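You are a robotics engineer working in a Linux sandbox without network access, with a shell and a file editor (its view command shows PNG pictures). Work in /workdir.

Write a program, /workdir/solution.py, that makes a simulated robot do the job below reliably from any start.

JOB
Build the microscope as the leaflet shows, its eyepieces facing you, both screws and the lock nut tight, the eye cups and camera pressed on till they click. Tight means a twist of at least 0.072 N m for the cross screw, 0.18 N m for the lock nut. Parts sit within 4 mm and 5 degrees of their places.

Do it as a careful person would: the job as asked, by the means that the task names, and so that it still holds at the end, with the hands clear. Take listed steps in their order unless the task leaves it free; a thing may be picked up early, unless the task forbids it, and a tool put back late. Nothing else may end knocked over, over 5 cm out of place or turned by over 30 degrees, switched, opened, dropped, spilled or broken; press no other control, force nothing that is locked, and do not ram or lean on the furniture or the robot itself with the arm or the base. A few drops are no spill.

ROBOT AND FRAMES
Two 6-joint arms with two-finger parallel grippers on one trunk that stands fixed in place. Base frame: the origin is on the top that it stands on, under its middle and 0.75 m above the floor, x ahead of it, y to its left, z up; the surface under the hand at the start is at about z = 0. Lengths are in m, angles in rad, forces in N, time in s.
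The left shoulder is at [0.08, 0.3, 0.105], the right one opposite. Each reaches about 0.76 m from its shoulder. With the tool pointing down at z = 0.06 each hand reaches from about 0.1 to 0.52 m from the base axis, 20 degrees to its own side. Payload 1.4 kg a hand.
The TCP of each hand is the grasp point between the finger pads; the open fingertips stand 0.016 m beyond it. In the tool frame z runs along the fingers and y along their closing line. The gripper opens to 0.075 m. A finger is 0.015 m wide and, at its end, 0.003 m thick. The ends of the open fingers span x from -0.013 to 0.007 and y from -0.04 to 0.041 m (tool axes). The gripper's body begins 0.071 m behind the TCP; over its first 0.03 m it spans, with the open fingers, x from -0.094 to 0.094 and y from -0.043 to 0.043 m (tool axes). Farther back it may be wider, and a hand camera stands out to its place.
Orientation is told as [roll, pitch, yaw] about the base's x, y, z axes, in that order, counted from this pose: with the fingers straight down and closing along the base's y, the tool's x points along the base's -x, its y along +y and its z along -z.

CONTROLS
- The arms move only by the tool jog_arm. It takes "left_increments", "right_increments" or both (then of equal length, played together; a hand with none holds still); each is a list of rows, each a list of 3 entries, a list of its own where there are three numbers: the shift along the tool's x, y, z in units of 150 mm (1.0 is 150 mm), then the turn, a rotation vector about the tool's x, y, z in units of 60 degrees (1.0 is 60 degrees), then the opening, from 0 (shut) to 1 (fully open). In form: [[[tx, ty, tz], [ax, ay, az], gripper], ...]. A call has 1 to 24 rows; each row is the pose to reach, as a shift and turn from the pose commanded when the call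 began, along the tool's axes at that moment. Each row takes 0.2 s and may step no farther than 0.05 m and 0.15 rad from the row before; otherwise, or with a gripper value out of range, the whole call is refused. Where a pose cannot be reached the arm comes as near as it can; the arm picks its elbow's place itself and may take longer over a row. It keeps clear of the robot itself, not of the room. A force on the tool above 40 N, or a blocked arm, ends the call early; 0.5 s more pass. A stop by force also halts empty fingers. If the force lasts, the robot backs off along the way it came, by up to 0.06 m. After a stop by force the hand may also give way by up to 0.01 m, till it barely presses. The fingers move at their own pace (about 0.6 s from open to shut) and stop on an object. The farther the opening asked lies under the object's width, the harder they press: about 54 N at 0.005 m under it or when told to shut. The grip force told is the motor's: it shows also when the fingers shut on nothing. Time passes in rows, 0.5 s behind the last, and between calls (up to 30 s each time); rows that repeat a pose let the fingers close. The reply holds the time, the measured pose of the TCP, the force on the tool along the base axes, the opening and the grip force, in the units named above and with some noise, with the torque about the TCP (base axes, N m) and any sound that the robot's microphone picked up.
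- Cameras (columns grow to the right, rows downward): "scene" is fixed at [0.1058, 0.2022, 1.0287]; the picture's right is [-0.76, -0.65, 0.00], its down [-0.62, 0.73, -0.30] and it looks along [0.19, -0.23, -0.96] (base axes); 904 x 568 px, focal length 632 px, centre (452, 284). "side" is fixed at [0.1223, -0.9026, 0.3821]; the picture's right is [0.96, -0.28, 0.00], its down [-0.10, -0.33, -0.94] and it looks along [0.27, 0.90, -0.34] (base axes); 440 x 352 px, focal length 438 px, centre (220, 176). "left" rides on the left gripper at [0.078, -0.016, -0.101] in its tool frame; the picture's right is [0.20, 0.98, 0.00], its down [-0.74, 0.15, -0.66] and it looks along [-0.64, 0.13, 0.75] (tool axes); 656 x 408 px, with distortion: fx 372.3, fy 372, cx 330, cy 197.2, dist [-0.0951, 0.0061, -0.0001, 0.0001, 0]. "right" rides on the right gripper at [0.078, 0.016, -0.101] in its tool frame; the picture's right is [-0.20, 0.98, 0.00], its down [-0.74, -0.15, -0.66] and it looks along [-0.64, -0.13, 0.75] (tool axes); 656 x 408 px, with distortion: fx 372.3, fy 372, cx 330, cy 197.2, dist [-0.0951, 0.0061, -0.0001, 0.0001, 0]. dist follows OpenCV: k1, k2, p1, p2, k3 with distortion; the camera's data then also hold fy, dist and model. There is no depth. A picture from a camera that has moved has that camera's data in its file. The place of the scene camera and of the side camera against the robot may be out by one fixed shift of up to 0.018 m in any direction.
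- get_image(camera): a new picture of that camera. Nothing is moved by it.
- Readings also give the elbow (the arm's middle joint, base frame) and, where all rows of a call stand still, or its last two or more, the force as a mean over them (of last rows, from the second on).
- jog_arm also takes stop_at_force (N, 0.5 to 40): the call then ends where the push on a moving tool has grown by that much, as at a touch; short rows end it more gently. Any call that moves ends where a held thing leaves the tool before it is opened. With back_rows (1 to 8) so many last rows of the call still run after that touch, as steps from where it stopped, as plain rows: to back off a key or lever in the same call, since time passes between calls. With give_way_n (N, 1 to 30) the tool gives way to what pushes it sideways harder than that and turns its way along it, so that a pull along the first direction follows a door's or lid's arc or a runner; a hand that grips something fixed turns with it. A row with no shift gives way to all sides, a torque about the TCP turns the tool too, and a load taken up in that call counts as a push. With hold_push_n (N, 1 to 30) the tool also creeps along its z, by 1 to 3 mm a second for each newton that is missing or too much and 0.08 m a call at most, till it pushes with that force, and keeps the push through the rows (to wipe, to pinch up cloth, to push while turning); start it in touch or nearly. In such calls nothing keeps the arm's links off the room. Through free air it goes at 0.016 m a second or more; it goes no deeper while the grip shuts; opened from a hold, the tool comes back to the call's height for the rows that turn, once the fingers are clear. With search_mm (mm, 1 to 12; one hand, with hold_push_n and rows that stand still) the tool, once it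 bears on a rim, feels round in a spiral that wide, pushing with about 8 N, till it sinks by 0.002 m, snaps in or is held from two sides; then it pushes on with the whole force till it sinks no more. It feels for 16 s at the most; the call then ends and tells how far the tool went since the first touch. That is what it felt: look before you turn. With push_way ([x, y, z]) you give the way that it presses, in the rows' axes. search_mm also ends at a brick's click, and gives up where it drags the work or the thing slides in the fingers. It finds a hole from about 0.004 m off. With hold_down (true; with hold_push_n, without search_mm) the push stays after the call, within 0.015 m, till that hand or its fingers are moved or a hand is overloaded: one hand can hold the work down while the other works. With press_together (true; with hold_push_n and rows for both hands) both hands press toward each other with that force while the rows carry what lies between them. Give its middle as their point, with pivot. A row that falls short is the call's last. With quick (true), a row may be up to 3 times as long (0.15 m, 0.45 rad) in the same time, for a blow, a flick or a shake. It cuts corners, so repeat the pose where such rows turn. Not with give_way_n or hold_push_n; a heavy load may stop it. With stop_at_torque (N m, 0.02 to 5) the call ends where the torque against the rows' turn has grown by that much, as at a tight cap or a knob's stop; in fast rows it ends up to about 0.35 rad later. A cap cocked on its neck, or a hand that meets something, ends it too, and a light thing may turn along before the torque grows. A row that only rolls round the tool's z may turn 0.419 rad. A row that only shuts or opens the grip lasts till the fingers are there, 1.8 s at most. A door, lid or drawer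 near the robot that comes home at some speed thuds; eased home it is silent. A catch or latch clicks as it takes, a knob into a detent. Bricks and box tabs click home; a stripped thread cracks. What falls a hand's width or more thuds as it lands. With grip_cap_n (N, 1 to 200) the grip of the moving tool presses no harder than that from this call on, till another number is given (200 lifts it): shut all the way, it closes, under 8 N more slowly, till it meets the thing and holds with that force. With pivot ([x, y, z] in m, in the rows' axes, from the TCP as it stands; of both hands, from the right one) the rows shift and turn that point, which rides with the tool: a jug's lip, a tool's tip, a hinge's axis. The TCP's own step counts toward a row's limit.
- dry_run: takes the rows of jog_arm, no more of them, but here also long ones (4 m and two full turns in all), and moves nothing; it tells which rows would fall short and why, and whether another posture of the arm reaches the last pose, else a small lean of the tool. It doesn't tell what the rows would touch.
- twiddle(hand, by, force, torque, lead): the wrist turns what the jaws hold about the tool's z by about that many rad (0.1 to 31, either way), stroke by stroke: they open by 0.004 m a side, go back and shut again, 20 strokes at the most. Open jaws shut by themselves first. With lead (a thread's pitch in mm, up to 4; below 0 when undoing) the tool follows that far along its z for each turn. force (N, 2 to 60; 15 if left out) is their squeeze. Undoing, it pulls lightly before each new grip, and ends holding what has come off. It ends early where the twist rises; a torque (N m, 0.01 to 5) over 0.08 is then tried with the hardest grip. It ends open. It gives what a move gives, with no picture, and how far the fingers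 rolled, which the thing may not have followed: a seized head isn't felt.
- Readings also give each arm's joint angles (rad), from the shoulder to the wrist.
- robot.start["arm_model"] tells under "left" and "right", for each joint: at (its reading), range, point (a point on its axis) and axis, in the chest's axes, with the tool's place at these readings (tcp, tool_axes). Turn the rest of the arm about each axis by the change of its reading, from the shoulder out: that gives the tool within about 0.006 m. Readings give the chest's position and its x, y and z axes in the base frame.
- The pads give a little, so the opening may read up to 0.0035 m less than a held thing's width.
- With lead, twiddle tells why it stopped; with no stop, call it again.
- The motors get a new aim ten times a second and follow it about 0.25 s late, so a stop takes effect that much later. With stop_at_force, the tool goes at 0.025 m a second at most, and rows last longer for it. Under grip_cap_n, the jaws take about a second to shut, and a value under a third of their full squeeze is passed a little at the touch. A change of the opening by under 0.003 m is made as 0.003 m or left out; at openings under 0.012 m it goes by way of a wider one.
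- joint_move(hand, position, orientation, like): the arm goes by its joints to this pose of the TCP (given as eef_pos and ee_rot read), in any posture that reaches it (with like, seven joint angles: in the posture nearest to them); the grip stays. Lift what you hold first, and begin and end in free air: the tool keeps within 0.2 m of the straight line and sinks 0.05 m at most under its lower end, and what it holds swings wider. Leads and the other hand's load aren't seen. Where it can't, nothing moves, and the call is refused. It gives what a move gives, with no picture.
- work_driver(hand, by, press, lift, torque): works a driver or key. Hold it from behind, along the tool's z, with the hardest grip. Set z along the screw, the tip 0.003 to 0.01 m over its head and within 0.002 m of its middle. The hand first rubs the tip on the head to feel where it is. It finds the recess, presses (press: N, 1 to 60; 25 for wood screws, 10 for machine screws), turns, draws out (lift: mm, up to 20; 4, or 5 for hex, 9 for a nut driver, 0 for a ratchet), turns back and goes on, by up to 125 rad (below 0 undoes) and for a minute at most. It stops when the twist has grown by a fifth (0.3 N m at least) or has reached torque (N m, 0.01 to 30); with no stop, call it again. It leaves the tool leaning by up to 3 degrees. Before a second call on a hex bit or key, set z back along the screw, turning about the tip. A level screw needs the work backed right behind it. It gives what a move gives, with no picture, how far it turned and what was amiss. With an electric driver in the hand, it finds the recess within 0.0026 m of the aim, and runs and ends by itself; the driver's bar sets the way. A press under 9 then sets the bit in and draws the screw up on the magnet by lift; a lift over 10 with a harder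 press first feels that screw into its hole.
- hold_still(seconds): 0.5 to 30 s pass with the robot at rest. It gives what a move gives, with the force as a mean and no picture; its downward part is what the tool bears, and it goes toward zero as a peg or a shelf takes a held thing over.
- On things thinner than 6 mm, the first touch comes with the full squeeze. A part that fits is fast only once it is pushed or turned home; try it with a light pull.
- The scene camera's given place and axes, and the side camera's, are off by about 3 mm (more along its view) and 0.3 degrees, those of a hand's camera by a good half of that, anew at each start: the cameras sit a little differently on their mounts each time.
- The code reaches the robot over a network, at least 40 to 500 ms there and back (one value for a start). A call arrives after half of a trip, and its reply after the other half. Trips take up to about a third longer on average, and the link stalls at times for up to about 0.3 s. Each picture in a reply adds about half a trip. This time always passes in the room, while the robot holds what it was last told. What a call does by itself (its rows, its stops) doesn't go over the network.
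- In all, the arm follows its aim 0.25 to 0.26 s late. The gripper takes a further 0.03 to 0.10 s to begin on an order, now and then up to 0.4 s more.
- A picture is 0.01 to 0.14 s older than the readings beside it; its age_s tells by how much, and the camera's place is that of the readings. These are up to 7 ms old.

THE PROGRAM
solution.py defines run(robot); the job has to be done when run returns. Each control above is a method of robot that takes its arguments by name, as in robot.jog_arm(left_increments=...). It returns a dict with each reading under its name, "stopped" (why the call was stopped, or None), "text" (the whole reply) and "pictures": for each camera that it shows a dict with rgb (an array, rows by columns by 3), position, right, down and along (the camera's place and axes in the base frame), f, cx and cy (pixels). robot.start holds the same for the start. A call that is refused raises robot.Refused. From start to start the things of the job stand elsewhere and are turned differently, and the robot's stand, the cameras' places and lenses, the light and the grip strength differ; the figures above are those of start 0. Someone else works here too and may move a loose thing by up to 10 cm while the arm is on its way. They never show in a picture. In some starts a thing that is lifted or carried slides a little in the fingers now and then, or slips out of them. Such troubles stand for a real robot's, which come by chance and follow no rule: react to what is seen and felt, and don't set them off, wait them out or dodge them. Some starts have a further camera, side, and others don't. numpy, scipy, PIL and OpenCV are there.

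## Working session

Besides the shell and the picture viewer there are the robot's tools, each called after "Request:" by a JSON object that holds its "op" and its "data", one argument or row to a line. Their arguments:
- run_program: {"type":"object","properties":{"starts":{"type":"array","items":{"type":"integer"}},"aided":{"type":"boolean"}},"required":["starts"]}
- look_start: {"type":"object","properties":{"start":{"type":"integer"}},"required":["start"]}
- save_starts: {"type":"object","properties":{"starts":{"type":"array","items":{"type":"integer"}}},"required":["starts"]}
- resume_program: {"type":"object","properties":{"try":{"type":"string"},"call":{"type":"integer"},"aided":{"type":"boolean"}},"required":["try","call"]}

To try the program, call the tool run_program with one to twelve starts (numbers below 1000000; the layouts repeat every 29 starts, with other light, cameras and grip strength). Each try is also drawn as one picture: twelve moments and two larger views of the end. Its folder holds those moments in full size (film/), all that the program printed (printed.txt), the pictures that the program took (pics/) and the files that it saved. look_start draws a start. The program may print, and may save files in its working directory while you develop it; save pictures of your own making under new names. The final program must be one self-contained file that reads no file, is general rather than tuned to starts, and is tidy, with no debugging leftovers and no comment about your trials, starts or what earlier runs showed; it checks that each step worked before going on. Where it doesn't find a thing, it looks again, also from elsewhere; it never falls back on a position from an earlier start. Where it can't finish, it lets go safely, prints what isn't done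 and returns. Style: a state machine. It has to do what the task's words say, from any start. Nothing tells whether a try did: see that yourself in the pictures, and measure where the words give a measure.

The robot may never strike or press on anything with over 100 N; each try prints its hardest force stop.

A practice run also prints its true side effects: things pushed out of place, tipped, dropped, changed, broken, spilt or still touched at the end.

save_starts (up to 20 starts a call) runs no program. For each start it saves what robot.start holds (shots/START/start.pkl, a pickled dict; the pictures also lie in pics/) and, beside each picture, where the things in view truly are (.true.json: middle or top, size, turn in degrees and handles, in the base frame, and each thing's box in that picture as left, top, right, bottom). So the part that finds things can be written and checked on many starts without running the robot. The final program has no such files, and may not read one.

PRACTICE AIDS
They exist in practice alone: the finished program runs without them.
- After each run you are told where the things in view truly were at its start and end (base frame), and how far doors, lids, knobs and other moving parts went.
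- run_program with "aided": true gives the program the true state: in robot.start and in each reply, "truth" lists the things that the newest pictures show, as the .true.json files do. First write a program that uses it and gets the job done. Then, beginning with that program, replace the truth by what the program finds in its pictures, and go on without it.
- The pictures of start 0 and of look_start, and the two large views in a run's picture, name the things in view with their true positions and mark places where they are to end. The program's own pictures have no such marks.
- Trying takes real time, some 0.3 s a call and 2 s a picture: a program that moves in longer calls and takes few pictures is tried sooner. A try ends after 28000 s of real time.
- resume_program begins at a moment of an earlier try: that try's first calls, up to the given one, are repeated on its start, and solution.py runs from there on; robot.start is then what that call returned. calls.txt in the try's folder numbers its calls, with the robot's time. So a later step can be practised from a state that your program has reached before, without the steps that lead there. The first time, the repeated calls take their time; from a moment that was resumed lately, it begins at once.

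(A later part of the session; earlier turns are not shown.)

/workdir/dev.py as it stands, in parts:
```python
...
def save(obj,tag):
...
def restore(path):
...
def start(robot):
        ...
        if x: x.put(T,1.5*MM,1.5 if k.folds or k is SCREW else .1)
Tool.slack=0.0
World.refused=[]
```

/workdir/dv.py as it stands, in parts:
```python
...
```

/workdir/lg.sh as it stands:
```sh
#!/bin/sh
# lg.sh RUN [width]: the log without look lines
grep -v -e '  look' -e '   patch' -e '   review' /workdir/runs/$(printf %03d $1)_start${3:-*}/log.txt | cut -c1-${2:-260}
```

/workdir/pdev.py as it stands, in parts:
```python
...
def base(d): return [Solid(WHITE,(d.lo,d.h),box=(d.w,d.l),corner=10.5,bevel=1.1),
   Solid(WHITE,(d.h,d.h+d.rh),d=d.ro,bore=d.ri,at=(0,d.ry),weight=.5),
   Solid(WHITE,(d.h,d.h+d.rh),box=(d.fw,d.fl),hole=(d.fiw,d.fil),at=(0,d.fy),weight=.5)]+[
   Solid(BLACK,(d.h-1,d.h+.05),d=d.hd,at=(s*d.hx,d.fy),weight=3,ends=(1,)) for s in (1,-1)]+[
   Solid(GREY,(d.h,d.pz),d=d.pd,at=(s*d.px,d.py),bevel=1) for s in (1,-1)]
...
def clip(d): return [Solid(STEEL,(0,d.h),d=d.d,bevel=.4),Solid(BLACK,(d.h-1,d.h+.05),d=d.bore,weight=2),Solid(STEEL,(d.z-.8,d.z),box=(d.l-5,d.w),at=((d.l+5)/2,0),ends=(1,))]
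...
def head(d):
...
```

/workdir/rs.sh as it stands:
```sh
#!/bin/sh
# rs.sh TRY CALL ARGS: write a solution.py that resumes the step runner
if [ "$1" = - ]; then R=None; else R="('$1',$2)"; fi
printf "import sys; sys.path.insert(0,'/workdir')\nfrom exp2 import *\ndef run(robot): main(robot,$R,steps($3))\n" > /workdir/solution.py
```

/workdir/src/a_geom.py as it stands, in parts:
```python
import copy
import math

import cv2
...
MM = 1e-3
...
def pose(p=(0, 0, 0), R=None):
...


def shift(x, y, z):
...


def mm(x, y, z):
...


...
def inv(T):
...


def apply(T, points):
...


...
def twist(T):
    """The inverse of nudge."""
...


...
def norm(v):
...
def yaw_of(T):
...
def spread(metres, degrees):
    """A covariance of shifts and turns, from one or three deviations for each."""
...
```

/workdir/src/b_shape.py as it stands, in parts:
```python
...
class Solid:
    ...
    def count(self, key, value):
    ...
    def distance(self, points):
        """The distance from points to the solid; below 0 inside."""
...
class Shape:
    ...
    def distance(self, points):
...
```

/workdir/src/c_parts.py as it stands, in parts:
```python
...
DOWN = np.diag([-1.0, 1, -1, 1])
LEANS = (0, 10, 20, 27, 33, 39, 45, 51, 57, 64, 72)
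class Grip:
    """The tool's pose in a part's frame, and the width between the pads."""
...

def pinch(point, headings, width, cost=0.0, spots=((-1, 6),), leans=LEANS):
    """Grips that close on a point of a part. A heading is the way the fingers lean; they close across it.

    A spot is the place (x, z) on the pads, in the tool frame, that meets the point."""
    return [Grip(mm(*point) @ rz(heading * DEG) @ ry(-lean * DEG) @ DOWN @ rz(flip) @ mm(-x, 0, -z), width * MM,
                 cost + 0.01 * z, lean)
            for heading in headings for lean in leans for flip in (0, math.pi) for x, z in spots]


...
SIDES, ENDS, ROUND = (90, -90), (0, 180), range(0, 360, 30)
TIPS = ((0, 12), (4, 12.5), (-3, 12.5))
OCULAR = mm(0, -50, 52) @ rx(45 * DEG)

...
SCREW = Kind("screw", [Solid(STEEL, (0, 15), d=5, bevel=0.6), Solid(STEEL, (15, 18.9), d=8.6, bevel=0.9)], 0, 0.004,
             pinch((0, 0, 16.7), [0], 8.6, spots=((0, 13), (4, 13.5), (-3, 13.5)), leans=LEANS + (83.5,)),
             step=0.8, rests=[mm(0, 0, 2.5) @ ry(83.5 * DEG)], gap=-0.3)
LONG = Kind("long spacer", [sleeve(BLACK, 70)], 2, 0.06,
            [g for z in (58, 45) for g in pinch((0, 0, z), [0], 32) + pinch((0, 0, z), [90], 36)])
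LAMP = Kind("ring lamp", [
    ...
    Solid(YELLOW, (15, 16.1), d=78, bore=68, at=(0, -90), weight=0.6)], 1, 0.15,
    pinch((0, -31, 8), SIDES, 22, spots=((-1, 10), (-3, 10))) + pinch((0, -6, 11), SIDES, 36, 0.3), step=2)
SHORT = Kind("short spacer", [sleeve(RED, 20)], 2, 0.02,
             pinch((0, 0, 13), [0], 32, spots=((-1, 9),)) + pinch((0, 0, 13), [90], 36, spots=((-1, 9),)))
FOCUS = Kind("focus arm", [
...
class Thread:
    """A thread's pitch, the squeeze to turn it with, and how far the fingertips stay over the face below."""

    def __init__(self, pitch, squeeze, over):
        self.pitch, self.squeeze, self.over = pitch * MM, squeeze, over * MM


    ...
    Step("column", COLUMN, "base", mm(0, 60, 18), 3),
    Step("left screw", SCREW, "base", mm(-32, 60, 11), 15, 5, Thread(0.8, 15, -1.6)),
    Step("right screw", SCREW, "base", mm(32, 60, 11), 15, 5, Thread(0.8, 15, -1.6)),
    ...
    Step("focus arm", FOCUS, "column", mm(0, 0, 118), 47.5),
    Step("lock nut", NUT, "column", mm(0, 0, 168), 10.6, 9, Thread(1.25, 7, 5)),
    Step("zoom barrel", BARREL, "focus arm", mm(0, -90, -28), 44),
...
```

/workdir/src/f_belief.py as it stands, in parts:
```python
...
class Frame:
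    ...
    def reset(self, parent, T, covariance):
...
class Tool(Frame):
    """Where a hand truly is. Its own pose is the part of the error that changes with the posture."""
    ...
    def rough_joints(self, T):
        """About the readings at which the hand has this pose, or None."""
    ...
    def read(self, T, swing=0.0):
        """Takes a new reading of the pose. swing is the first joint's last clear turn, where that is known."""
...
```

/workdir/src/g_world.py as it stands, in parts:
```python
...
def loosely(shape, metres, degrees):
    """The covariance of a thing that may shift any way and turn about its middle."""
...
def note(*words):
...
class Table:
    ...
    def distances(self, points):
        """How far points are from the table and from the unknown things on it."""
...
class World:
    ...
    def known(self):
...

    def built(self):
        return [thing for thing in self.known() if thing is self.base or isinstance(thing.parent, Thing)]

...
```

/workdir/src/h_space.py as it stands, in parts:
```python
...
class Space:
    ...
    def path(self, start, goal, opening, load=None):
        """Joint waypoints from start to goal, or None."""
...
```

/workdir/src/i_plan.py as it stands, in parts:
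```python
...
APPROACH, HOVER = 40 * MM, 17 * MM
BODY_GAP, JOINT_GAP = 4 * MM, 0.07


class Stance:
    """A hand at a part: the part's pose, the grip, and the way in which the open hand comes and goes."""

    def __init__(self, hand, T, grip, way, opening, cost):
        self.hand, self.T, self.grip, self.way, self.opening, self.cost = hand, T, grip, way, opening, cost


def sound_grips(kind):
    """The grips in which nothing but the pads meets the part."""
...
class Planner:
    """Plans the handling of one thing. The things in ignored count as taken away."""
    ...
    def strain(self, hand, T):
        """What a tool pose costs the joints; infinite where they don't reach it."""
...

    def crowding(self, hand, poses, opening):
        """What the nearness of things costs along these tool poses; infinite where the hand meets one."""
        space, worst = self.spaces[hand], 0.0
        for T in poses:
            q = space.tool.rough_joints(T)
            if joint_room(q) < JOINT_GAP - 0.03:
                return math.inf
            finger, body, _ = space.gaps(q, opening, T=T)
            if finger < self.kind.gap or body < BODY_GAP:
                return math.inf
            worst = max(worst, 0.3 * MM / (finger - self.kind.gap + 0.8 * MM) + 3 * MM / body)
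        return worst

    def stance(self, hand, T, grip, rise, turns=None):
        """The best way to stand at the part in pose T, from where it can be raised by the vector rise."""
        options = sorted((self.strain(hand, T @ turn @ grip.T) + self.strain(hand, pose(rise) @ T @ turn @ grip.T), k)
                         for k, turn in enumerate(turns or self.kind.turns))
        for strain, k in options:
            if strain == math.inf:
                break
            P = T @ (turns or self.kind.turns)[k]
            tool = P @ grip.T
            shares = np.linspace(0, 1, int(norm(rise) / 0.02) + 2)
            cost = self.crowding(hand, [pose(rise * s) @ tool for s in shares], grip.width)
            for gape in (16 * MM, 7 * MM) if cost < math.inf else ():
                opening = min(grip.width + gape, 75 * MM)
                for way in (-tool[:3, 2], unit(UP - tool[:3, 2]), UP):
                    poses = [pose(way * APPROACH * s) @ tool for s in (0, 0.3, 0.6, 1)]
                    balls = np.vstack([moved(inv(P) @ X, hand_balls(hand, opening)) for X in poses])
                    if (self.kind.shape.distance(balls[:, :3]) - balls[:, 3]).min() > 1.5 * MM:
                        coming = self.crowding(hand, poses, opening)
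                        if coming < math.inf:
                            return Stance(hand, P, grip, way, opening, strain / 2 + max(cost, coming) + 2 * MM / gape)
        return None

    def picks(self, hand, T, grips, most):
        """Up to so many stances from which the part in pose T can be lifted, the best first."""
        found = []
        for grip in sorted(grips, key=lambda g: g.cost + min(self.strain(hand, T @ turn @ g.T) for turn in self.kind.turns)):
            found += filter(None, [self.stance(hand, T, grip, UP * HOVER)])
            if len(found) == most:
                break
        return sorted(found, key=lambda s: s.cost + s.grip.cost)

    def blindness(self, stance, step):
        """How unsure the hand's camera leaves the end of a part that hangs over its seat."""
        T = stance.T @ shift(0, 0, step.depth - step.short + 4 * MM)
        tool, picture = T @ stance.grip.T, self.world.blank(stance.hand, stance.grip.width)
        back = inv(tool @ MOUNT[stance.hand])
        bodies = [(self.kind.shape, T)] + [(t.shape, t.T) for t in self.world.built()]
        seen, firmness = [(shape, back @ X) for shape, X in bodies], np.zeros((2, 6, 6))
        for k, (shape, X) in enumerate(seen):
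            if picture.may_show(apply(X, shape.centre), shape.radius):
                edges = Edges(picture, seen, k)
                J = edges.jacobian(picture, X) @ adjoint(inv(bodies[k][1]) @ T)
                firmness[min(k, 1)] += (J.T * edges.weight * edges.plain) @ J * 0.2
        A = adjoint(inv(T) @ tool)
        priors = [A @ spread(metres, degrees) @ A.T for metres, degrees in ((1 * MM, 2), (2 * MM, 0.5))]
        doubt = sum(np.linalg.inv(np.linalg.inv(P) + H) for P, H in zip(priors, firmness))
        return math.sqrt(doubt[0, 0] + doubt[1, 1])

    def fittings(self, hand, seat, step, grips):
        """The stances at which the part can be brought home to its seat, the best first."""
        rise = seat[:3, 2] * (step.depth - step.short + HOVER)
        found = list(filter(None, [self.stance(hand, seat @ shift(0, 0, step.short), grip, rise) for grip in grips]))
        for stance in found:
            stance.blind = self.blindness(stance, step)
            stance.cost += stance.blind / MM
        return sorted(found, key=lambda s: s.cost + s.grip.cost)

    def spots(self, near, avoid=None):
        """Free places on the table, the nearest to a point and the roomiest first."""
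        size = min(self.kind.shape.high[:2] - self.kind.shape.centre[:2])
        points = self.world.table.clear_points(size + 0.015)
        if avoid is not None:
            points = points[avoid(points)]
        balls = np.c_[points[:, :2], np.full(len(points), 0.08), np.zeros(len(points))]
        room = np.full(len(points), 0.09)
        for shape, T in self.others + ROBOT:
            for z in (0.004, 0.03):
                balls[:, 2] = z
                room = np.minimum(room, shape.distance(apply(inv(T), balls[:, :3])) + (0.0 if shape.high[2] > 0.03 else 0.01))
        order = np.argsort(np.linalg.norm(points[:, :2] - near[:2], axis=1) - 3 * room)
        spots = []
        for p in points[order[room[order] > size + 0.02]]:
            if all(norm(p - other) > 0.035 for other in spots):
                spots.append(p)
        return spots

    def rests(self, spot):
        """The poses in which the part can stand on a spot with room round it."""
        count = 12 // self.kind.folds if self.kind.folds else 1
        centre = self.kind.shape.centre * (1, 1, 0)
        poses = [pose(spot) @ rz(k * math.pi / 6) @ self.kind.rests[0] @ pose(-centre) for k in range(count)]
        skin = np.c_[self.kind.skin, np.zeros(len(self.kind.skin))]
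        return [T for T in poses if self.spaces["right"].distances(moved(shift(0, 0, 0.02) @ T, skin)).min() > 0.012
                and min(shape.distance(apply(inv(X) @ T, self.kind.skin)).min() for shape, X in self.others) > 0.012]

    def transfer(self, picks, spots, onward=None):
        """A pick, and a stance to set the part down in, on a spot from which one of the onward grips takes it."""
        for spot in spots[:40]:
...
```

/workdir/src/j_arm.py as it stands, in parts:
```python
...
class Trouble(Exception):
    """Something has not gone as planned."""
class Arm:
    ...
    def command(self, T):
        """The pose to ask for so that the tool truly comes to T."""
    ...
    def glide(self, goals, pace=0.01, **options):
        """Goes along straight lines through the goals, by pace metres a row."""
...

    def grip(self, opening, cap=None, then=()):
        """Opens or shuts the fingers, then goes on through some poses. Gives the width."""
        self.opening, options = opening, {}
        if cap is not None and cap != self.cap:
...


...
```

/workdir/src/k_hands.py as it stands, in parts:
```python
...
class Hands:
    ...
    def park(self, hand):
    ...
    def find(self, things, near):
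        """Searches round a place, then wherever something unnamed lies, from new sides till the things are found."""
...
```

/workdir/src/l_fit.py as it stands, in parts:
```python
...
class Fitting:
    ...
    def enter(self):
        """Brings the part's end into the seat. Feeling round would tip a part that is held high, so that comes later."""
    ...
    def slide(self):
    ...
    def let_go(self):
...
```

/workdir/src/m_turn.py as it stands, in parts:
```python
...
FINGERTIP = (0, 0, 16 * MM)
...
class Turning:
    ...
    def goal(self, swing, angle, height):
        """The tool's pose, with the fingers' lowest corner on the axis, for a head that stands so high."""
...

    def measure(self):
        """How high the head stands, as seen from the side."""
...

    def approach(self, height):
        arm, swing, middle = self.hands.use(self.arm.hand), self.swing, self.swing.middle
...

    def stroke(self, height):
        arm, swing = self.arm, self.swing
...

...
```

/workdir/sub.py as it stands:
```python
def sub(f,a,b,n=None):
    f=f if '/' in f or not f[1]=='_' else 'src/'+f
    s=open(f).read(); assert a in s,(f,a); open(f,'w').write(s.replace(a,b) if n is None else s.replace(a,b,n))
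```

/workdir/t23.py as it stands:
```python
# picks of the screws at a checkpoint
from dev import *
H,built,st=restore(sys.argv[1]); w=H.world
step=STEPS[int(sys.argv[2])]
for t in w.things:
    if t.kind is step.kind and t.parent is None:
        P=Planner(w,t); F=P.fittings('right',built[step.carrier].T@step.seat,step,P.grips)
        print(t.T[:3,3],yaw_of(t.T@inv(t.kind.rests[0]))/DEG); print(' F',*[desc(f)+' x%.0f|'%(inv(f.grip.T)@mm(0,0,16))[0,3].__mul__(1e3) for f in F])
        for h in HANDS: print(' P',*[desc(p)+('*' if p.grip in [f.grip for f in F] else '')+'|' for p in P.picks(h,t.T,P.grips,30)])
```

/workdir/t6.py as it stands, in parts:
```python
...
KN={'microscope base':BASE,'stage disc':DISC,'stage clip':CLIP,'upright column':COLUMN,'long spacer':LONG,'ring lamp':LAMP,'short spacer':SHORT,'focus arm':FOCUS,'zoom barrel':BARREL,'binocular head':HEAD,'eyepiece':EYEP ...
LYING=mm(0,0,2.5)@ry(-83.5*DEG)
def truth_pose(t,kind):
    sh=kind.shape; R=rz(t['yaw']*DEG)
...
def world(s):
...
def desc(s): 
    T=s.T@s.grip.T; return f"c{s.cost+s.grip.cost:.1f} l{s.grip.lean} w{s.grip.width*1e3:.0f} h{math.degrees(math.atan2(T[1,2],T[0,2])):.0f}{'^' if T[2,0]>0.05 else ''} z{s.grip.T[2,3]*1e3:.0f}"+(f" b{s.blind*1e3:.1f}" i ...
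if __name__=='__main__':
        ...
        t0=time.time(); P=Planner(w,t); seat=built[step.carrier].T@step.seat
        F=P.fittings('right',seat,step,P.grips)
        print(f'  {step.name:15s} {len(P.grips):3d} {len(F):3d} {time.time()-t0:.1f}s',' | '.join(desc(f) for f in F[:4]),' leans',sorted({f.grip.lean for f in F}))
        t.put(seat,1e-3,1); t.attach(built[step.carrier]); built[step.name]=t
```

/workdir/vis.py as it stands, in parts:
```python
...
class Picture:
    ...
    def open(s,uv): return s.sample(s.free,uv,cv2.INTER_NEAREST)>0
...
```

```bash
cd /workdir; ./lg.sh 39 170 | awk '!/ ! /||n++<3'
```

```text
462 0 0.02 True 15.1 0.1 -48 | True 15.1 0.07 -48 | [(115.0, 0.021)]
471 0 0.05 True 15.1 -0.05 -48 | True 15.1 0.06 -48 | [(115.0, 0.021)]
473    ! stopped in row 3 (right hand): the torque grew by the amount asked; the commanded pose is now the measured one
480 15 0.05 False 7.8 -0.03 -9 | True 8.1 0.07 -47 | [(115.0, 0.021)]
489 15 0.1 True 8.1 0.11 -47 | True 7.8 0.09 -47 | [(115.0, 0.021)]
498 15 0.15 True 7.8 0.16 -47 | True 7.8 0.1 -47 | [(115.0, 0.021)]
507 15 0.2 True 7.8 0.06 -47 | True 7.8 0.11 -47 | [(115.0, 0.021)]
509    ! stopped in row 3 (right hand): the torque grew by the amount asked; the commanded pose is now the measured one
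513    ! stopped in row 3 (right hand): the torque grew by the amount asked; the commanded pose is now the measured one
516 200 0.1 False 7.6 -0.04 -5 | False 7.6 -0.09 -8 | [(120.0, 0.021)]
525 200 0.15 True 7.6 0.14 -48 | False 7.6 -0.07 -9 | [(118.0, 0.021)]
534 200 0.2 True 7.6 0.19 -47 | True 7.6 0.18 -47 | [(115.0, 0.021)]
543 200 0.3 True 7.6 0.17 -47 | True 7.6 0.19 -47 | [(115.0, 0.021)]
552 200 0.4 True 7.6 0.22 -47 | True 7.6 0.15 -47 | [(115.0, 0.021)]
```

```bash
cd /workdir; python3 - <<'E'
from sub import sub
s=open('src/m_turn.py').read()
a=s.index('    def measure(self):'); b=s.index('    def approach(self')
s=s[:a]+s[b:]
a=s.index('    def stroke(self')
s=s[:a]+'''    def stroke(self, height, **options):
        """Pinches the head, swings ahead, lets go and swings back. Tells whether it "turned", "stopped" or "missed"."""
        arm, swing = self.arm, self.swing
        angles = np.linspace(swing.first, swing.last, int((swing.first - swing.last) / 0.135) + 2)
        rows = [arm.command(self.goal(swing, angle, height)) for angle in angles]
        lead, width = arm.lead, arm.grip(0, self.thread.squeeze, rows[1:], **options)
        stopped = arm.reply["stopped"]
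        f, t, g, e = arm.force, arm.reply[arm.hand + "_wrist_torque"], arm.reply[arm.hand + "_grip_force"], twist(inv(self.goal(swing, swing.last, height)) @ arm.tool.T)
        reached = min(range(len(rows)), key=lambda k: norm(rows[k] - arm.aim))
        arm.grip(self.opening, then=rows[max(reached - 1, 0)::-1])
        error = apply(self.goal(swing, swing.first, height), FINGERTIP) - apply(arm.tool.T, FINGERTIP)
        arm.lead = np.clip(lead + np.r_[0.3 * error[:2], np.zeros(4)], -0.02, 0.02)
        note("  stroke", height * 1e3, width, g, f, np.array(t), e, error * 1e3, arm.force, reached)
        if abs(width - 2 * self.head.outer[0]) > 2.5 * MM or norm(error) > 4 * MM or stopped and "torque" not in stopped:
            return "missed"
        return "stopped" if stopped else "turned"

    def leave(self, height):
        self.thing.reset(self.carrier, self.step.seat @ shift(0, 0, max(height, 0)), spread(np.array([0.1, 0.1, 0.7]) * MM, 0.1))
        self.arm.glide([self.goal(self.swing, self.swing.first, height + 7 * MM), self.goal(self.swing, self.swing.middle, height + HOVER)], 6 * MM)

    def run(self):
        """Turns till two strokes running meet the twist, then lets the pads slip on the head twice."""
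        each = 1.1 * (self.swing.first - self.swing.last) / (2 * math.pi) * self.thread.pitch
        height = self.step.short
        for _ in range(8):
            self.approach(height)
            results = []
            while "missed" not in results and len(results) < 40 and height > -self.step.short:
                firm = results.count("stopped") > 1
                results.append(self.stroke(height) if firm else self.stroke(height, stop_at_torque=self.thread.twist))
                height -= each * (results[-1] == "turned" and not firm)
                if results[-4:] == ["stopped", "stopped", "turned", "turned"]:
                    return self.leave(0.0)
                if results[-2:] == ["stopped", "turned"] and not firm:
                    results = ["turned"] * len(results)
                elif results[-1] == "stopped":
                    height = min(height, 0.0)
            self.leave(height)
        raise Trouble("the %s does not get tight" % self.step.name)
'''
open('src/m_turn.py','w').write(s)
sub('j_arm.py','''    def grip(self, opening, cap=None, then=()):''','''    def grip(self, opening, cap=None, then=(), **options):''')
sub('j_arm.py','self.opening, options = opening, {}','self.opening = opening')
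sub('c_parts.py','''    """A thread's pitch, the squeeze to turn it with, and how far the fingertips stay over the face below."""

    def __init__(self, pitch, squeeze, over):
        self.pitch, self.squeeze, self.over = pitch * MM, squeeze, over * MM''','''    """A thread's pitch, the twist that shows it is tight, the squeeze, and the fingertips' height on its head."""

    def __init__(self, pitch, twist, squeeze, over):
        self.pitch, self.twist, self.squeeze, self.over = pitch * MM, twist, squeeze, over * MM''')
sub('c_parts.py','Thread(0.8, 15, -1.6)','Thread(0.8, 0.08, 55, -1.6)'); sub('c_parts.py','Thread(1.25, 7, 5)','Thread(1.25, 0.2, 30, 4)')
E
./rs.sh 029_start1 214 7,True; python3 t23.py runs/029_start1/ck/214.pkl 5
```

```text
[ 0.53 -0.63  0.  ] -167.55968716932622
 F c1.9 l10 w9 h58^ z29 b0.9 x4| c1.9 l0 w9 h-96 z30 b0.9 x4| c1.9 l0 w9 h-96 z30 b0.9 x4| c2.0 l0 w9 h-96 z30 b1.0 x0| c2.0 l0 w9 h-96 z30 b1.0 x0| c2.2 l10 w9 h58^ z30 b1.1 x-0| c2.2 l57 w9 h43 z27 b1.4 x5| c2.3 l10 w9 h58^ z31 b1.2 x-3| c2.5 l39 w9 h43^ z29 b1.7 x-3| c2.5 l51 w9 h43 z28 b1.4 x5| c2.7 l20 w9 h43^ z29 b1.6 x-0| c2.8 l33 w9 h58^ z30 b1.7 x-3| c2.8 l27 w9 h43^ z30 b1.7 x-3| c2.9 l20 w9 h58^ z30 b1.6 x-3| c2.9 l45 w9 h43^ z28 b1.6 x-3|
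 P
 P
```

```bash
cd /workdir; python3 - <<'E'
from sub import sub
c='c_parts.py'
sub(c,'''[g for z in (58, 45) for g in pinch((0, 0, z), [0], 32) + pinch((0, 0, z), [90], 36)])''','''[g for ahead in (0, -8) for g in pinch((ahead, 0, 60), [0], 32) + pinch((0, ahead, 60), [90], 36)])''')
sub(c,'''pinch((0, -31, 8), SIDES, 22, spots=((-1, 10), (-3, 10))) + pinch((0, -6, 11), SIDES, 36, 0.3), step=2)''','''[g for y in (-4, -10) for g in pinch((0, y, 13), SIDES, 36, spots=((0, 9),), leans=LEANS + (16, 24))]
    + [g for x in (36.5, -36.5) for g in pinch((x, -90, 10), SIDES, 17, 1.0, ((0, 10),))]
    + pinch((0, -126.5, 10), ENDS, 17, 1.5, ((0, 10),)), step=2)''')
sub(c,'''pinch((0, 0, 13), [0], 32, spots=((-1, 9),)) + pinch((0, 0, 13), [90], 36, spots=((-1, 9),)))''','''[g for ahead in (0, -8) for point, heading, width in (((ahead, 0, 13), 0, 32), ((0, ahead, 13), 90, 36))
              for g in pinch(point, [heading], width, spots=((-1, 9),))])''')
sub(c,'''             pinch((0, 0, 16.7), [0], 8.6, spots=((0, 13), (4, 13.5), (-3, 13.5)), leans=LEANS + (83.5,)),
             step=0.8, rests=[mm(0, 0, 2.5) @ ry(83.5 * DEG)], gap=-0.3)''','''             pinch((0, 0, 16.7), [0], 8.6, spots=CORNERS_OF_PADS, leans=LEANS + (83.5, 95, 105, 115, 125, 135))
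             + pinch((9.4, 0, 3.2), [90], 19, 2.0, ((0, 13.8), (5, 14.2), (-4, 14.2)), frame=inv(LYING)),
             step=0.8, rests=[LYING], gap=-0.3)''')
sub(c,'''OCULAR = mm''','''CORNERS_OF_PADS = ((0, 13), (4, 13.5), (-3, 13.5))
LYING = mm(0, 0, 2.5) @ ry(83.5 * DEG)
OCULAR = mm''')
sub(c,'spots=((-1, 6),), leans=LEANS):','spots=((-1, 6),), leans=LEANS, frame=np.eye(4)):')
sub(c,'''    return [Grip(mm(*point) @ rz(heading * DEG) @ ry(-lean * DEG) @ DOWN @ rz(flip) @ mm(-x, 0, -z), width * MM,
                 cost + 0.01 * z, lean)''','''    return [Grip(frame @ mm(*point) @ rz(heading * DEG) @ ry(-lean * DEG) @ DOWN @ rz(flip) @ mm(-x, 0, -z),
                 width * MM, cost + 0.01 * z, lean)''')
sub('t6.py',"LYING=mm(0,0,2.5)@ry(-83.5*DEG)\n","")
sub('t6.py',"F=P.fittings('right',seat,step,P.grips)","F=P.fittings('right',seat,step,P.grips); FL=P.fittings('left',seat,step,P.grips)")
sub('t6.py',"""' | '.join(desc(f) for f in F[:4]),' leans',sorted({f.grip.lean for f in F}))""","""' | '.join(desc(f) for f in F[:3]),' L:',*[desc(f) for f in FL[:1]])""")
E
(python3 t6.py 1 > /tmp/a.txt & python3 t6.py 0 > /tmp/b.txt; wait); cat /tmp/a.txt /tmp/b.txt;  python3 t23.py runs/029_start1/ck/214.pkl 5 | grep ' P'
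```

```text
start 1 [ 0.36 -0.38] -92.0
  stage disc       66  12 0.5s c1.0 l0 w60 h0 z20 b0.4 | c1.0 l0 w60 h0 z20 b0.4 | c1.1 l0 w60 h0 z20 b0.5  L:
  left clip       278  92 1.0s c1.3 l27 w12 h-120^ z19 b0.6 | c1.3 l20 w12 h-120^ z19 b0.7 | c1.3 l20 w12 h60^ z19 b0.6  L: c2.4 l57 w12 h-60 z21 b1.2
  right clip      278  72 0.9s c1.3 l10 w12 h116^ z20 b0.8 | c1.4 l20 w12 h116^ z19 b0.7 | c1.4 l0 w12 h0 z20 b1.0  L:
  column          118  31 0.4s c0.9 l51 w20 h-92^ z55 b0.4 | c1.0 l57 w20 h-92^ z54 b0.4 | c1.1 l20 w20 h-92^ z86 b0.4  L:
  left screw      168  17 1.6s c1.9 l10 w9 h-122^ z29 b0.9 | c2.0 l0 w9 h0 z30 b1.0 | c2.0 l0 w9 h0 z30 b1.0  L:
  right screw     168  22 1.4s c1.8 l10 w9 h58^ z29 b0.9 | c1.9 l0 w9 h0 z30 b1.0 | c1.9 l0 w9 h0 z30 b1.0  L:
  long spacer      88   3 0.1s c3.7 l64 w36 h-2 z62 b3.2 | c3.8 l57 w36 h-2 z62 b3.1 | c3.8 l64 w36 h-2 z62 b3.1  L:
  ring lamp        79   2 0.1s c2.6 l45 w36 h-2 z19 b2.0 | c3.1 l39 w36 h-2 z20 b2.0  L:
  short spacer     88  11 0.2s c2.1 l27 w36 h-2 z21 b1.4 | c2.1 l20 w36 h-2 z21 b1.2 | c2.2 l33 w36 h-2 z20 b1.6  L:
  focus arm        74  15 0.3s c1.6 l33 w66 h-2 z30 b1.2 | c1.6 l20 w66 h-2 z30 b1.1 | c1.6 l39 w66 h-2 z29 b1.3  L:
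  lock nut         22  13 0.4s c1.3 l57 w32 h-77^ z15 b0.5 | c1.3 l51 w32 h43^ z16 b0.6 | c1.4 l45 w32 h43^ z17 b0.7  L:
  zoom barrel      22  13 0.5s c1.3 l64 w58 h28^ z82 b0.5 | c1.5 l27 w58 h-17 z83 b1.1 | c1.5 l57 w58 h28^ z82 b0.8  L:
  binocular head   76   4 0.2s c1.1 l45 w56 h-2 z31 b0.7 | c1.1 l39 w56 h-2 z31 b0.7 | c1.5 l27 w56 h-2 z32 b1.0  L:
  left eyepiece    22   6 0.3s c1.1 l0 w28 h-2 z40 b0.6 | c1.1 l0 w28 h-2 z40 b0.6 | c1.2 l10 w28 h-16 z40 b0.6  L: c2.2 l72 w28 h-69 z35 b1.7
  right eyepiece   22   9 0.3s c1.1 l10 w28 h-8 z40 b0.6 | c1.2 l10 w28 h-15 z40 b0.6 | c1.2 l0 w28 h-2 z40 b0.6  L:
  left eye cup     22   7 0.4s c1.2 l0 w34 h-2 z19 b0.6 | c1.2 l0 w34 h-2 z19 b0.6 | c1.2 l10 w34 h-16 z19 b0.5  L: c1.8 l72 w34 h-69 z12 b1.3
  right eye cup    22  10 0.4s c1.1 l10 w34 h-16 z19 b0.5 | c1.3 l0 w34 h-2 z19 b0.6 | c1.3 l0 w34 h-2 z19 b0.6  L:
  camera tube      22   5 0.2s c1.4 l33 w30 h-17 z27 b0.9 | c1.6 l39 w30 h-17 z27 b1.1 | c2.0 l45 w30 h-17 z27 b1.6  L:
  camera           44   5 0.1s c1.2 l51 w40 h-2 z33 b0.8 | c1.5 l57 w40 h-2 z32 b1.1 | c1.5 l72 w40 h-2 z31 b1.0  L:
start 0 [ 0.33 -0.06] -89.0
  stage disc       66  12 0.9s c1.0 l0 w60 h0 z20 b0.4 | c1.0 l0 w60 h0 z20 b0.4 | c1.1 l0 w60 h0 z20 b0.5  L: c1.1 l0 w60 h0 z20 b0.4
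  left clip       278  51 1.5s c1.4 l0 w12 h0 z20 b0.9 | c1.4 l0 w12 h0 z20 b0.9 | c1.5 l10 w12 h63 z20 b1.0  L: c1.3 l27 w12 h-117^ z19 b0.6
  right clip      278  97 1.6s c1.2 l27 w12 h119^ z19 b0.6 | c1.2 l33 w12 h119^ z19 b0.6 | c1.3 l20 w12 h119^ z19 b0.7  L: c1.6 l20 w12 h-61 z19 b1.1
  column          118  69 1.0s c1.1 l51 w20 h91^ z55 b0.4 | c1.2 l57 w20 h91^ z54 b0.4 | c1.3 l27 w20 h91^ z86 b0.4  L: c1.9 l64 w24 h1 z52 b1.0
  left screw      168   3 2.0s c2.3 l57 w9 h-29 z27 b1.3 | c2.6 l51 w9 h-44 z28 b1.4 | c2.8 l45 w9 h-44^ z28 b1.6  L: c1.9 l57 w9 h-44 z27 b1.3
  right screw     168   8 2.0s c2.0 l57 w9 h46 z27 b1.3 | c2.3 l45 w9 h106^ z28 b1.6 | c2.4 l51 w9 h46 z28 b1.4  L:
  long spacer      88  19 0.5s c1.5 l45 w32 h91^ z65 b0.8 | c1.6 l51 w32 h91^ z65 b0.9 | c1.6 l51 w32 h91^ z65 b0.8  L: c3.7 l72 w32 h-89 z61 b3.2
  ring lamp        79   2 0.1s c2.7 l45 w36 h1 z19 b2.0 | c3.2 l39 w36 h1 z20 b2.0  L: c2.8 l45 w36 h1 z19 b2.0
  short spacer     88  34 0.9s c1.1 l33 w32 h91^ z21 b0.4 | c1.2 l45 w32 h91^ z20 b0.5 | c1.2 l39 w32 h91^ z21 b0.5  L: c2.4 l72 w32 h-89 z15 b1.8
  focus arm        74  13 0.3s c1.7 l33 w66 h1 z30 b1.2 | c1.7 l39 w66 h1 z29 b1.3 | c1.7 l27 w66 h1 z30 b1.2  L: c2.4 l45 w66 h1 z29 b1.9
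  lock nut         22  14 0.6s c1.3 l51 w32 h-29^ z16 b0.5 | c1.3 l57 w32 h91^ z15 b0.6 | c1.4 l45 w32 h91^ z17 b0.7  L: c1.5 l51 w32 h-104^ z16 b0.6
  zoom barrel      22  14 1.0s c1.1 l64 w58 h-14^ z82 b0.5 | c1.1 l72 w58 h-14^ z81 b0.4 | c1.4 l57 w58 h-14^ z82 b0.8  L: c1.5 l64 w58 h1^ z82 b0.5
  binocular head   76   3 0.1s c1.2 l45 w56 h1 z31 b0.7 | c1.2 l39 w56 h1 z31 b0.7 | c1.8 l33 w56 h1 z31 b1.2  L:
  left eyepiece    22  14 0.9s c1.3 l20 w28 h22 z39 b0.7 | c1.3 l10 w28 h14 z40 b0.7 | c1.4 l20 w28 h30 z40 b0.7  L: c1.3 l57 w28 h-82^ z38 b0.6
  right eyepiece   22  19 0.9s c1.2 l10 w28 h14 z40 b0.5 | c1.2 l10 w28 h12 z40 b0.6 | c1.3 l20 w28 h22 z39 b0.7  L: c1.5 l39 w28 h-48 z38 b0.8
  left eye cup     22  12 1.1s c1.2 l20 w34 h30 z18 b0.5 | c1.3 l27 w34 h41 z18 b0.6 | c1.4 l20 w34 h22 z18 b0.8  L: c1.1 l57 w34 h-82^ z14 b0.5
  right eye cup    22  19 1.1s c1.1 l20 w34 h30 z18 b0.4 | c1.1 l57 w34 h75^ z14 b0.5 | c1.1 l51 w34 h69^ z15 b0.5  L: c1.6 l39 w34 h-48 z17 b1.1
  camera tube      22   8 0.6s c1.4 l39 w30 h46 z27 b0.9 | c1.4 l33 w30 h46 z27 b0.9 | c1.5 l51 w30 h46 z26 b1.0  L: c1.3 l51 w30 h-59 z26 b0.8
  camera           44   6 0.3s c1.4 l72 w40 h91 z31 b0.9 | c1.6 l72 w40 h1 z31 b1.0 | c1.6 l57 w40 h1 z32 b1.1  L: c1.3 l51 w40 h-89 z33 b0.7
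 P
 P
```

```bash
cd /workdir; cat > t29.py <<'E'
from dev import *
H,built,st=restore('runs/029_start1/ck/214.pkl'); w=H.world
t=[t for t in w.things if t.kind is SCREW and t.parent is None][0]
print(t.T.round(3)); 
for ig in ([],[x for x in w.things if x.loose and x.kind is HEAD],[x for x in w.things if x.loose and x.kind is BARREL],[x for x in w.things if x.kind is LEAFLET],[x for x in w.things if x is not t]):
    P=Planner(w,t,ig); print(len(ig),*[desc(p)+'|' for p in P.picks('right',t.T,P.grips,4)])
print(sorted({(g.lean,g.width) for g in P.grips}))
print([(g.lean,round(g.width*1e3)) for g in P.grips if min(P.strain('right',t.T@x@g.T) for x in (SCREW.turns[0],SCREW.turns[12]))<9])
print(w.table.distances(np.array([[*t.T[:2,3],.01]])))
E
python3 t29.py
```

```text
[[-0.11  0.21 -0.97  0.53]
 [-0.02 -0.98 -0.21 -0.63]
 [-0.99 -0.    0.11  0.  ]
 [ 0.    0.    0.    1.  ]]
0
1
1 c2.9 l10 w19 h-75 z11| c2.9 l33 w19 h-76 z11| c3.0 l0 w19 h-75 z11| c3.3 l20 w19 h-75 z11|
2
22 c0.7 l45 w9 h12 z23| c0.8 l39 w9 h12 z25| c0.8 l51 w9 h12 z22| c2.9 l0 w19 h-75 z11|
[(0, 0.0086), (0, 0.019), (10, 0.0086), (10, 0.019), (20, 0.0086), (20, 0.019), (27, 0.0086), (27, 0.019), (33, 0.0086), (33, 0.019), (39, 0.0086), (39, 0.019), (45, 0.0086), (45, 0.019), (51, 0.0086), (51, 0.019), (57, 0.0086), (57, 0.019), (64, 0.0086), (64, 0.019), (72, 0.0086), (72, 0.019), (83.5, 0.0086), (95, 0.0086), (105, 0.0086), (115, 0.0086), (125, 0.0086), (135, 0.0086)]
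[(0, 9), (0, 9), (0, 9), (0, 9), (0, 9), (0, 9), (10, 9), (10, 9), (10, 9), (10, 9), (10, 9), (10, 9), (20, 9), (20, 9), (20, 9), (27, 9), (27, 9), (27, 9), (33, 9), (33, 9), (33, 9), (39, 9), (39, 9), (39, 9), (45, 9), (45, 9), (45, 9), (51, 9), (51, 9), (51, 9), (27, 19), (33, 19), (33, 19), (33, 19), (39, 19), (39, 19), (39, 19), (45, 19), (45, 19), (45, 19), (51, 19), (51, 19), (51, 19), (57, 19), (57, 19), (57, 19), (64, 19), (64, 19), (64, 19), (72, 19), (72, 19), (72, 19)]
[0.01]
```

```bash
cd /workdir; python3 - <<'E'
from sub import sub
p='i_plan.py'
sub(p,'''    """A hand at a part: the part's pose, the grip, and the way in which the open hand comes and goes."""

    def __init__(self, hand, T, grip, way, opening, cost):
        self.hand, self.T, self.grip, self.way, self.opening, self.cost = hand, T, grip, way, opening, cost


def sound_grips(kind):''','''    """A hand at a part: the part's pose, the grip, the way in which the open hand comes and goes, and the poses it passes."""

    def __init__(self, hand, T, grip, way, opening, poses, cost):
        self.hand, self.T, self.grip, self.way, self.opening, self.poses = hand, T, grip, way, opening, poses
        self.cost = cost + grip.cost + 0.15 * (hand == "left")


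def cheapest(options):
    return sorted(filter(None, options), key=lambda option: option.cost)


@functools.lru_cache(None)
def sound_grips(kind):''')
sub('a_geom.py','import copy\n','import copy\nimport functools\n')
sub(p,'''            shares = np.linspace(0, 1, int(norm(rise) / 0.02) + 2)
            cost = self.crowding(hand, [pose(rise * s) @ tool for s in shares], grip.width)''','''            lifted = [pose(rise * s) @ tool for s in np.linspace(0, 1, int(norm(rise) / 0.02) + 2)]
            cost = self.crowding(hand, lifted, grip.width)''')
sub(p,"return Stance(hand, P, grip, way, opening, strain / 2 + max(cost, coming) + 2 * MM / gape)","return Stance(hand, P, grip, way, opening, lifted + poses, strain / 2 + max(cost, coming) + 2 * MM / gape)")
sub(p,"        return sorted(found, key=lambda s: s.cost + s.grip.cost)","        return cheapest(found)")
sub(p,"self.kind.turns)):\n            found += filter","self.kind.turns)):\n            found += filter")
s=open('src/i_plan.py').read(); s=s[:s.index('    def transfer(self')]+'''    def transfer(self, picks, spots, onward=()):
        """An errand that sets the part down on a spot, such that it can be taken from there for one of the onward stances."""
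        for spot in spots[:60]:
            found = []
            for T in self.rests(spot):
                puts = ((pick, self.stance(pick.hand, T, pick.grip, UP * HOVER)) for pick in picks)
                later = cheapest(s for hand in HANDS for s in self.picks(hand, T, [o.grip for o in onward if o.hand == hand], 1))
                pick, put = next((pair for pair in puts if pair[1]), (None, None)) if later or not onward else (None, None)
                if put:
                    found.append(Errand(self.thing, pick, put, False, sum(s.cost for s in later[:1])))
            if found:
                return cheapest(found)[0]
        return None


class Errand:
    """A thing to pick up, and the stance in which it is fitted or else set down."""

    def __init__(self, thing, pick, goal, fits, cost=0.0):
        self.thing, self.pick, self.goal, self.fits, self.cost = thing, pick, goal, fits, pick.cost + goal.cost + cost


class Fetching:
    """Chooses the next errand for a step: the fitting itself, a change of grip, or clearing something away."""

    def __init__(self, world, step, carrier):
        self.world, self.step, self.seat = world, step, carrier.T @ step.seat
        self.loose = [thing for thing in world.movable()]
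        self.planners = [Planner(world, thing) for thing in self.loose if thing.kind is step.kind]

    def fittings(self, planner):
        return cheapest(s for hand in HANDS for s in planner.fittings(hand, self.seat, self.step, planner.grips))

    def direct(self, planner, fittings):
        goals = {(s.hand, s.grip): s for s in fittings}
        return cheapest(Errand(planner.thing, pick, goals[hand, pick.grip], True) for hand in HANDS
                        for pick in planner.picks(hand, planner.thing.T, [s.grip for s in fittings if s.hand == hand], 6))

    def regrip(self, planner, onward):
        spots = planner.spots((planner.thing.T[:3, 3] + self.world.base.T[:3, 3]) / 2)
        return cheapest([planner.transfer(planner.all_picks, spots, onward)] if planner.all_picks else [])

    def errand(self, choosy):
        """A choosy search changes the grip where that gives a clearly better fitting."""
        fittings = [self.fittings(planner) for planner in self.planners]
        if not any(fittings):
            return clearing(self.world, self.fittings(Planner(self.world, self.planners[0].thing, self.loose)))
        for slack in (0.6, math.inf) if choosy else (math.inf,):
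            for way in (self.direct, self.regrip):
                found = cheapest(errand for planner, options in zip(self.planners, fittings) if options
                                 for errand in way(planner, [s for s in options if s.cost < options[0].cost + slack]))
                if found:
                    return found[0]
        for planner in self.planners:
            errand = clearing(self.world, Planner(self.world, planner.thing, self.loose).all_picks, [planner.thing])
            if errand:
                return errand
        return None


def clearing(world, stances, kept=(), depth=2):
    """An errand that takes a part out of the way of one of these stances."""
    options = []
    for stance in stances:
        tool = world.tools[stance.hand]
        balls = np.vstack([tool.balls(tool.rough_joints(T), stance.opening) for T in stance.poses])
        things = [t for t in world.movable() if t not in kept and touches(t, balls, BODY_GAP)]
        if things:
            options.append((len(things) + 0.5 * stance.cost, things, balls))
    for _, things, balls in sorted(options, key=lambda option: option[0])[:4]:
        errand = removal(world, things, balls, kept, depth)
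        if errand:
            return errand
    return None


def touches(thing, balls, gap):
    return (thing.shape.distance(apply(inv(thing.T), balls[:, :3])) - balls[:, 3]).min() < gap


def removal(world, things, balls, kept=(), depth=2):
    """An errand that moves one of these things to where it is clear of the balls, or that makes room for doing so."""
    for thing in things:
        planner, size = Planner(world, thing), thing.shape.radius + 0.02
        low = np.vstack([balls[balls[:, 2] - balls[:, 3] < thing.shape.high[2] + 0.02][::5], (*world.base.T[:3, 3], 0.15)])
        spots = [p for p in planner.spots(thing.T[:3, 3]) if (np.linalg.norm(low[:, :2] - p[:2], axis=1) - low[:, 3]).min() > size]
        errand = planner.all_picks and planner.transfer(planner.all_picks, spots)
        if errand:
            return errand
    for thing in things if depth else ():
        errand = clearing(world, Planner(world, thing, world.movable()).all_picks, [*kept, thing], depth - 1)
        if errand:
            return errand
    return None
'''
open('src/i_plan.py','w').write(s)
sub(p,'''    def blindness(self''','''    @functools.cached_property
    def all_picks(self):
        return cheapest(s for hand in HANDS for s in self.picks(hand, self.thing.T, self.grips, 8))

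    def blindness(self''')
sub(p,"self.loose = [thing for thing in world.movable()]","self.loose = world.movable()")
sub(p,'''        for grip in sorted(grips, key=lambda g: g.cost + min(self.strain(hand, T @ turn @ g.T) for turn in self.kind.turns)):
''','''        for grip in sorted(grips if self.near(hand, T) else (), key=lambda g: g.cost + min(self.strain(hand, T @ turn @ g.T) for turn in self.kind.turns)):
''')
sub(p,'''    def crowding(self''','''    def near(self, hand, T):
        return norm(apply(T, self.kind.shape.centre) - ROOT[hand]) < 0.76 + self.kind.shape.radius

    def crowding(self''')
sub(p,"for grip in grips]))","for grip in grips if self.near(hand, seat)]))")
sub(p,'''    def spots(self, near, avoid=None):''','''    def spots(self, near):''')
sub(p,'''        if avoid is not None:
            points = points[avoid(points)]
''','')
sub(p,"count = 12 // self.kind.folds if self.kind.folds else 1","count = 12 // (self.kind.folds or (1 if self.kind.rests[0][2, 2] < 0.9 else 12))")
sub('g_world.py','''    def built(self):''','''    def movable(self):
        return [thing for thing in self.known() if thing.loose and thing.kind.grips]

    def built(self):''')
sub('t6.py','c{s.cost+s.grip.cost:.1f} l','{s.hand[0]} c{s.cost:.1f} l')
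E
cat > src/o_job.py <<'E'
from m_turn import *
# ---------------------------------------------------------------------------------------------
# The job, as a state machine. Each state is a method that gives the next one.


class Job:
    MOST_TROUBLES = 10

    def __init__(self, robot):
        self.hands = Hands(robot)
        self.world = self.hands.world
        self.built, self.errand, self.troubles, self.errands = {"base": self.world.base}, None, 0, 0
        self.state = self.survey

    @property
    def step(self):
        return next((step for step in STEPS if step.name not in self.built), None)

    @property
    def carrier(self):
        return self.built[self.step.carrier]

    def run(self):
        while self.state:
            try:
                self.state = self.state()
            except Trouble as trouble:
                note("TROUBLE", trouble)
                self.troubles += 1
                self.state = self.recover if self.troubles < self.MOST_TROUBLES else self.give_up
            checkpoint(self)

    def survey(self):
        self.hands.survey()
        return self.plan

    def plan(self):
        if self.step is None:
            return self.finish
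        things = [thing for thing in self.world.things if thing.kind is self.step.kind and thing.parent is None]
        if not any(thing.known for thing in things):
            self.hands.find(things[:1], things[0].T[:2, 3])
            if not things[0].known:
                raise Trouble("no %s is found" % self.step.kind.name)
        self.errand = Fetching(self.world, self.step, self.carrier).errand(self.errands < 3)
        self.errands += 1
        if self.errand is None or self.errands > 20:
            raise Trouble("there is no way to get at the %s" % self.step.name)
        note("errand", self.step.name, self.errand.thing.kind.name, self.errand.fits, desc(self.errand.pick), desc(self.errand.goal), self.errand.goal.T[:2, 3])
        return self.take

    def take(self):
        self.hands.pick(self.errand.thing, self.errand.pick)
        return self.fit if self.errand.fits else self.set_down

    def set_down(self):
        self.hands.put(self.errand.goal)
        return self.plan

    def fit(self):
        fitting = Fitting(self.hands, self.step, self.carrier, self.errand.goal)
        fitting.enter()
        fitting.slide()
        if self.step.clicks:
            fitting.click()
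        fitting.let_go()
        return self.turn if self.step.thread else self.accept

    def turn(self):
        Turning(self.hands, self.step, self.carrier, self.errand.thing).run()
        return self.accept

    def accept(self):
        thing, step = self.errand.thing, self.step
        seat = min((step.seat @ turn for turn in step.kind.turns), key=lambda T: norm(T - thing.local))
        thing.reset(self.carrier, seat, loosely(thing.shape, 0.2 * MM, 0.1))
        self.built[step.name], self.troubles, self.errands = thing, 0, 0
        return self.plan

    def recover(self):
        if any(arm.held for arm in self.hands.arms.values()):
            return None
        return self.plan

    def give_up(self):
        return None

    def finish(self):
        for hand in HANDS:
            self.hands.park(hand)
        return None


def checkpoint(job):
    pass


def desc(stance):
    return ""
E
python3 - <<'E'
import sys; sys.path.insert(0,'/workdir')
from sub import sub
sub('./dev.py','''Tool.slack=0.0''','''import o_job,traceback
o_job.desc=desc
UPTO=[99]
def _ck(job):
    save(job,'%s next=%s'%(job.step and job.step.name,job.state and job.state.__name__))
    if len(job.built)-1>=UPTO[0]: job.state=None
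o_job.checkpoint=_ck
def go(robot,resume=None,upto=99,fix=None):
    rob=start(robot); UPTO[0]=upto
    try:
        job=restore(f'/workdir/runs/{resume[0]}/ck/{resume[1]}.pkl') if resume else Job(rob)
        if fix: job=fix(job,rob) or job
        job.run()
    except Exception: note(traceback.format_exc())
Tool.slack=0.0''')
E
cat > rs.sh <<'E'
#!/bin/sh
# rs.sh TRY CALL UPTO [fixname]: write a solution.py that resumes the job (TRY - = fresh)
if [ "$1" = - ]; then R=None; else R="('$1',$2)"; fi
printf "import sys; sys.path.insert(0,'/workdir')\nfrom fixes import *\ndef run(robot): go(robot,$R,$3,${4:-None})\n" > /workdir/solution.py
E
cat > fixes.py <<'E'
from dev import *
def old(x,rob):
    H,built,st=x; J=Job.__new__(Job); J.hands,J.world,J.built,J.troubles,J.errands=H,H.world,built,0,0
    built['column'].reset(H.world.base,STEPS[3].seat.copy(),loosely(COLUMN.shape,.1*MM,.05))
    J.errand=Errand.__new__(Errand); J.errand.thing=st; J.state=J.turn
    st.reset(H.world.base,STEPS[4].seat@mm(0,0,5),loosely(SCREW.shape,.2*MM,.05))
    return J
E
cat > t29.py <<'E'
from fixes import *
J=old(restore('runs/029_start1/ck/214.pkl'),None); J.accept()
for k in range(5):
    t0=time.time(); J.plan(); e=J.errand; print(time.time()-t0)
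    if e.fits: break
    e.thing.put(e.goal.T,1e-3,1)
E
python3 t29.py; ./rs.sh 029_start1 214 7 old
```

```text
errand right screw camera False r c0.4 l27 w40 h-82 z35 r c0.4 l27 w40 h-60 z35 [0.415 -0.715]
4.892056226730347
errand right screw zoom barrel False r c0.3 l39 w58 h-30 z82 r c0.3 l39 w58 h-60 z82 [0.305 -0.69]
93.38764190673828Traceback (most recent call last):
  File "/workdir/t29.py", line 4, in <module>
    t0=time.time(); J.plan(); e=J.errand; print(time.time()-t0)
                    ~~~~~~^^
  File "/workdir/src/o_job.py", line 48, in plan
    raise Trouble("there is no way to get at the %s" % self.step.name)
j_arm.Trouble: there is no way to get at the right screw
```

```bash
cd /workdir; python3 - <<'E'
from sub import sub
p='i_plan.py'
s=open('src/i_plan.py').read()
a=s.index('    def stance(self'); b=s.index('            lifted = [')
s=s[:a]+'''    def reaches(self, hand, T, grip, rise):
        """The part's like poses in which a hand reaches a grip over the table, with the strain; the easiest first."""
        poses = T @ np.array(self.kind.turns)
        tips = (poses @ grip.T)[:, 2] @ (LOW_POINTS + np.outer((0, grip.width / 2, 0, 0), np.sign(LOW_POINTS[1])))
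        found = []
        for P in poses[tips.min(1) > self.kind.gap - 0.5 * MM]:
            strain = self.strain(hand, P @ grip.T)
            if strain < math.inf:
                found.append((strain + self.strain(hand, pose(rise) @ P @ grip.T), P))
        return sorted((option for option in found if option[0] < math.inf), key=lambda option: option[0])

    def stance(self, hand, T, grip, rise, options=None):
        """The best way to stand at the part in pose T, from where it can be raised by the vector rise."""
        for strain, P in options or self.reaches(hand, T, grip, rise):
            tool = P @ grip.T
'''+s[b:]
a=s.index('        for grip in sorted(grips if self.near'); b=s.index('            if len(found) == most')
s=s[:a]+'''        reached = [(grip, self.reaches(hand, T, grip, UP * HOVER)) for grip in grips if self.near(hand, T)]
        for grip, options in sorted((r for r in reached if r[1]), key=lambda r: r[0].cost + r[1][0][0] / 2):
            found += filter(None, [self.stance(hand, T, grip, UP * HOVER, options)])
'''+s[b:]
open('src/i_plan.py','w').write(s)
sub(p,'BODY_GAP, JOINT_GAP = 4 * MM, 0.07\n','''BODY_GAP, JOINT_GAP = 4 * MM, 0.07
LOW_POINTS = np.array([(x * MM, y * MM, z * MM, 1) for x, z in ((7, 16), (-6, 16), (-94, -59), (90, -100)) for y in (3, -3)]).T
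''')
E
cat > t29.py <<'E'
from fixes import *
J=old(restore('runs/029_start1/ck/214.pkl'),None); J.accept(); w=J.world
for t in w.things:
    if t.kind is CAMERA: t.put(shift(.415,-.715,0),1e-3,1)
F=Fetching(w,J.step,J.carrier); P=F.planners[0]; f=F.fittings(P); t0=time.time(); print([desc(p) for p in P.all_picks],time.time()-t0)
sp=P.spots((P.thing.T[:3,3]+w.base.T[:3,3])/2); print(len(sp),np.array(sp[:8]).round(2))
for s in sp[:3]:
    for T in P.rests(s):
        t0=time.time(); print(round(yaw_of(T@inv(LYING))/DEG),[desc(x) for x in P.picks('right',T,[o.grip for o in f],1)],sum(bool(P.stance('right',T,p.grip,UP*HOVER)) for p in P.all_picks),round(time.time()-t0,2))
E
python3 t29.py | head -40
```

```text
['r c0.9 l45 w9 h12 z23', 'r c0.9 l39 w9 h12 z25', 'r c1.1 l51 w9 h12 z22'] 0.04631304740905762
196 [[ 0.46 -0.62  0.  ]
 [ 0.42 -0.5   0.  ]
 [ 0.36 -0.62  0.  ]
 [ 0.48 -0.6   0.  ]
 [ 0.42 -0.62  0.  ]
 [ 0.32 -0.66  0.  ]
 [ 0.5  -0.45  0.  ]
 [ 0.3  -0.7   0.  ]]
0 [] 0 0.0
30 [] 0 0.0
60 [] 0 0.0
90 [] 0 0.0
120 [] 0 0.0
150 [] 1 0.01
180 [] 3 0.01
-150 [] 3 0.01
-120 [] 0 0.0
-90 [] 0 0.0
-60 [] 0 0.0
-30 [] 0 0.0
0 [] 0 0.0
30 [] 0 0.0
60 [] 0 0.0
90 [] 0 0.0
120 [] 1 0.02
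150 [] 2 0.01
180 [] 3 0.02
-150 [] 1 0.01
-120 [] 0 0.0
-90 [] 0 0.0
-60 [] 0 0.0
-30 [] 0 0.0
0 [] 0 0.0
30 [] 0 0.0
60 [] 0 0.0
90 [] 2 0.01
120 [] 3 0.01
150 [] 3 0.01
180 [] 0 0.0
```

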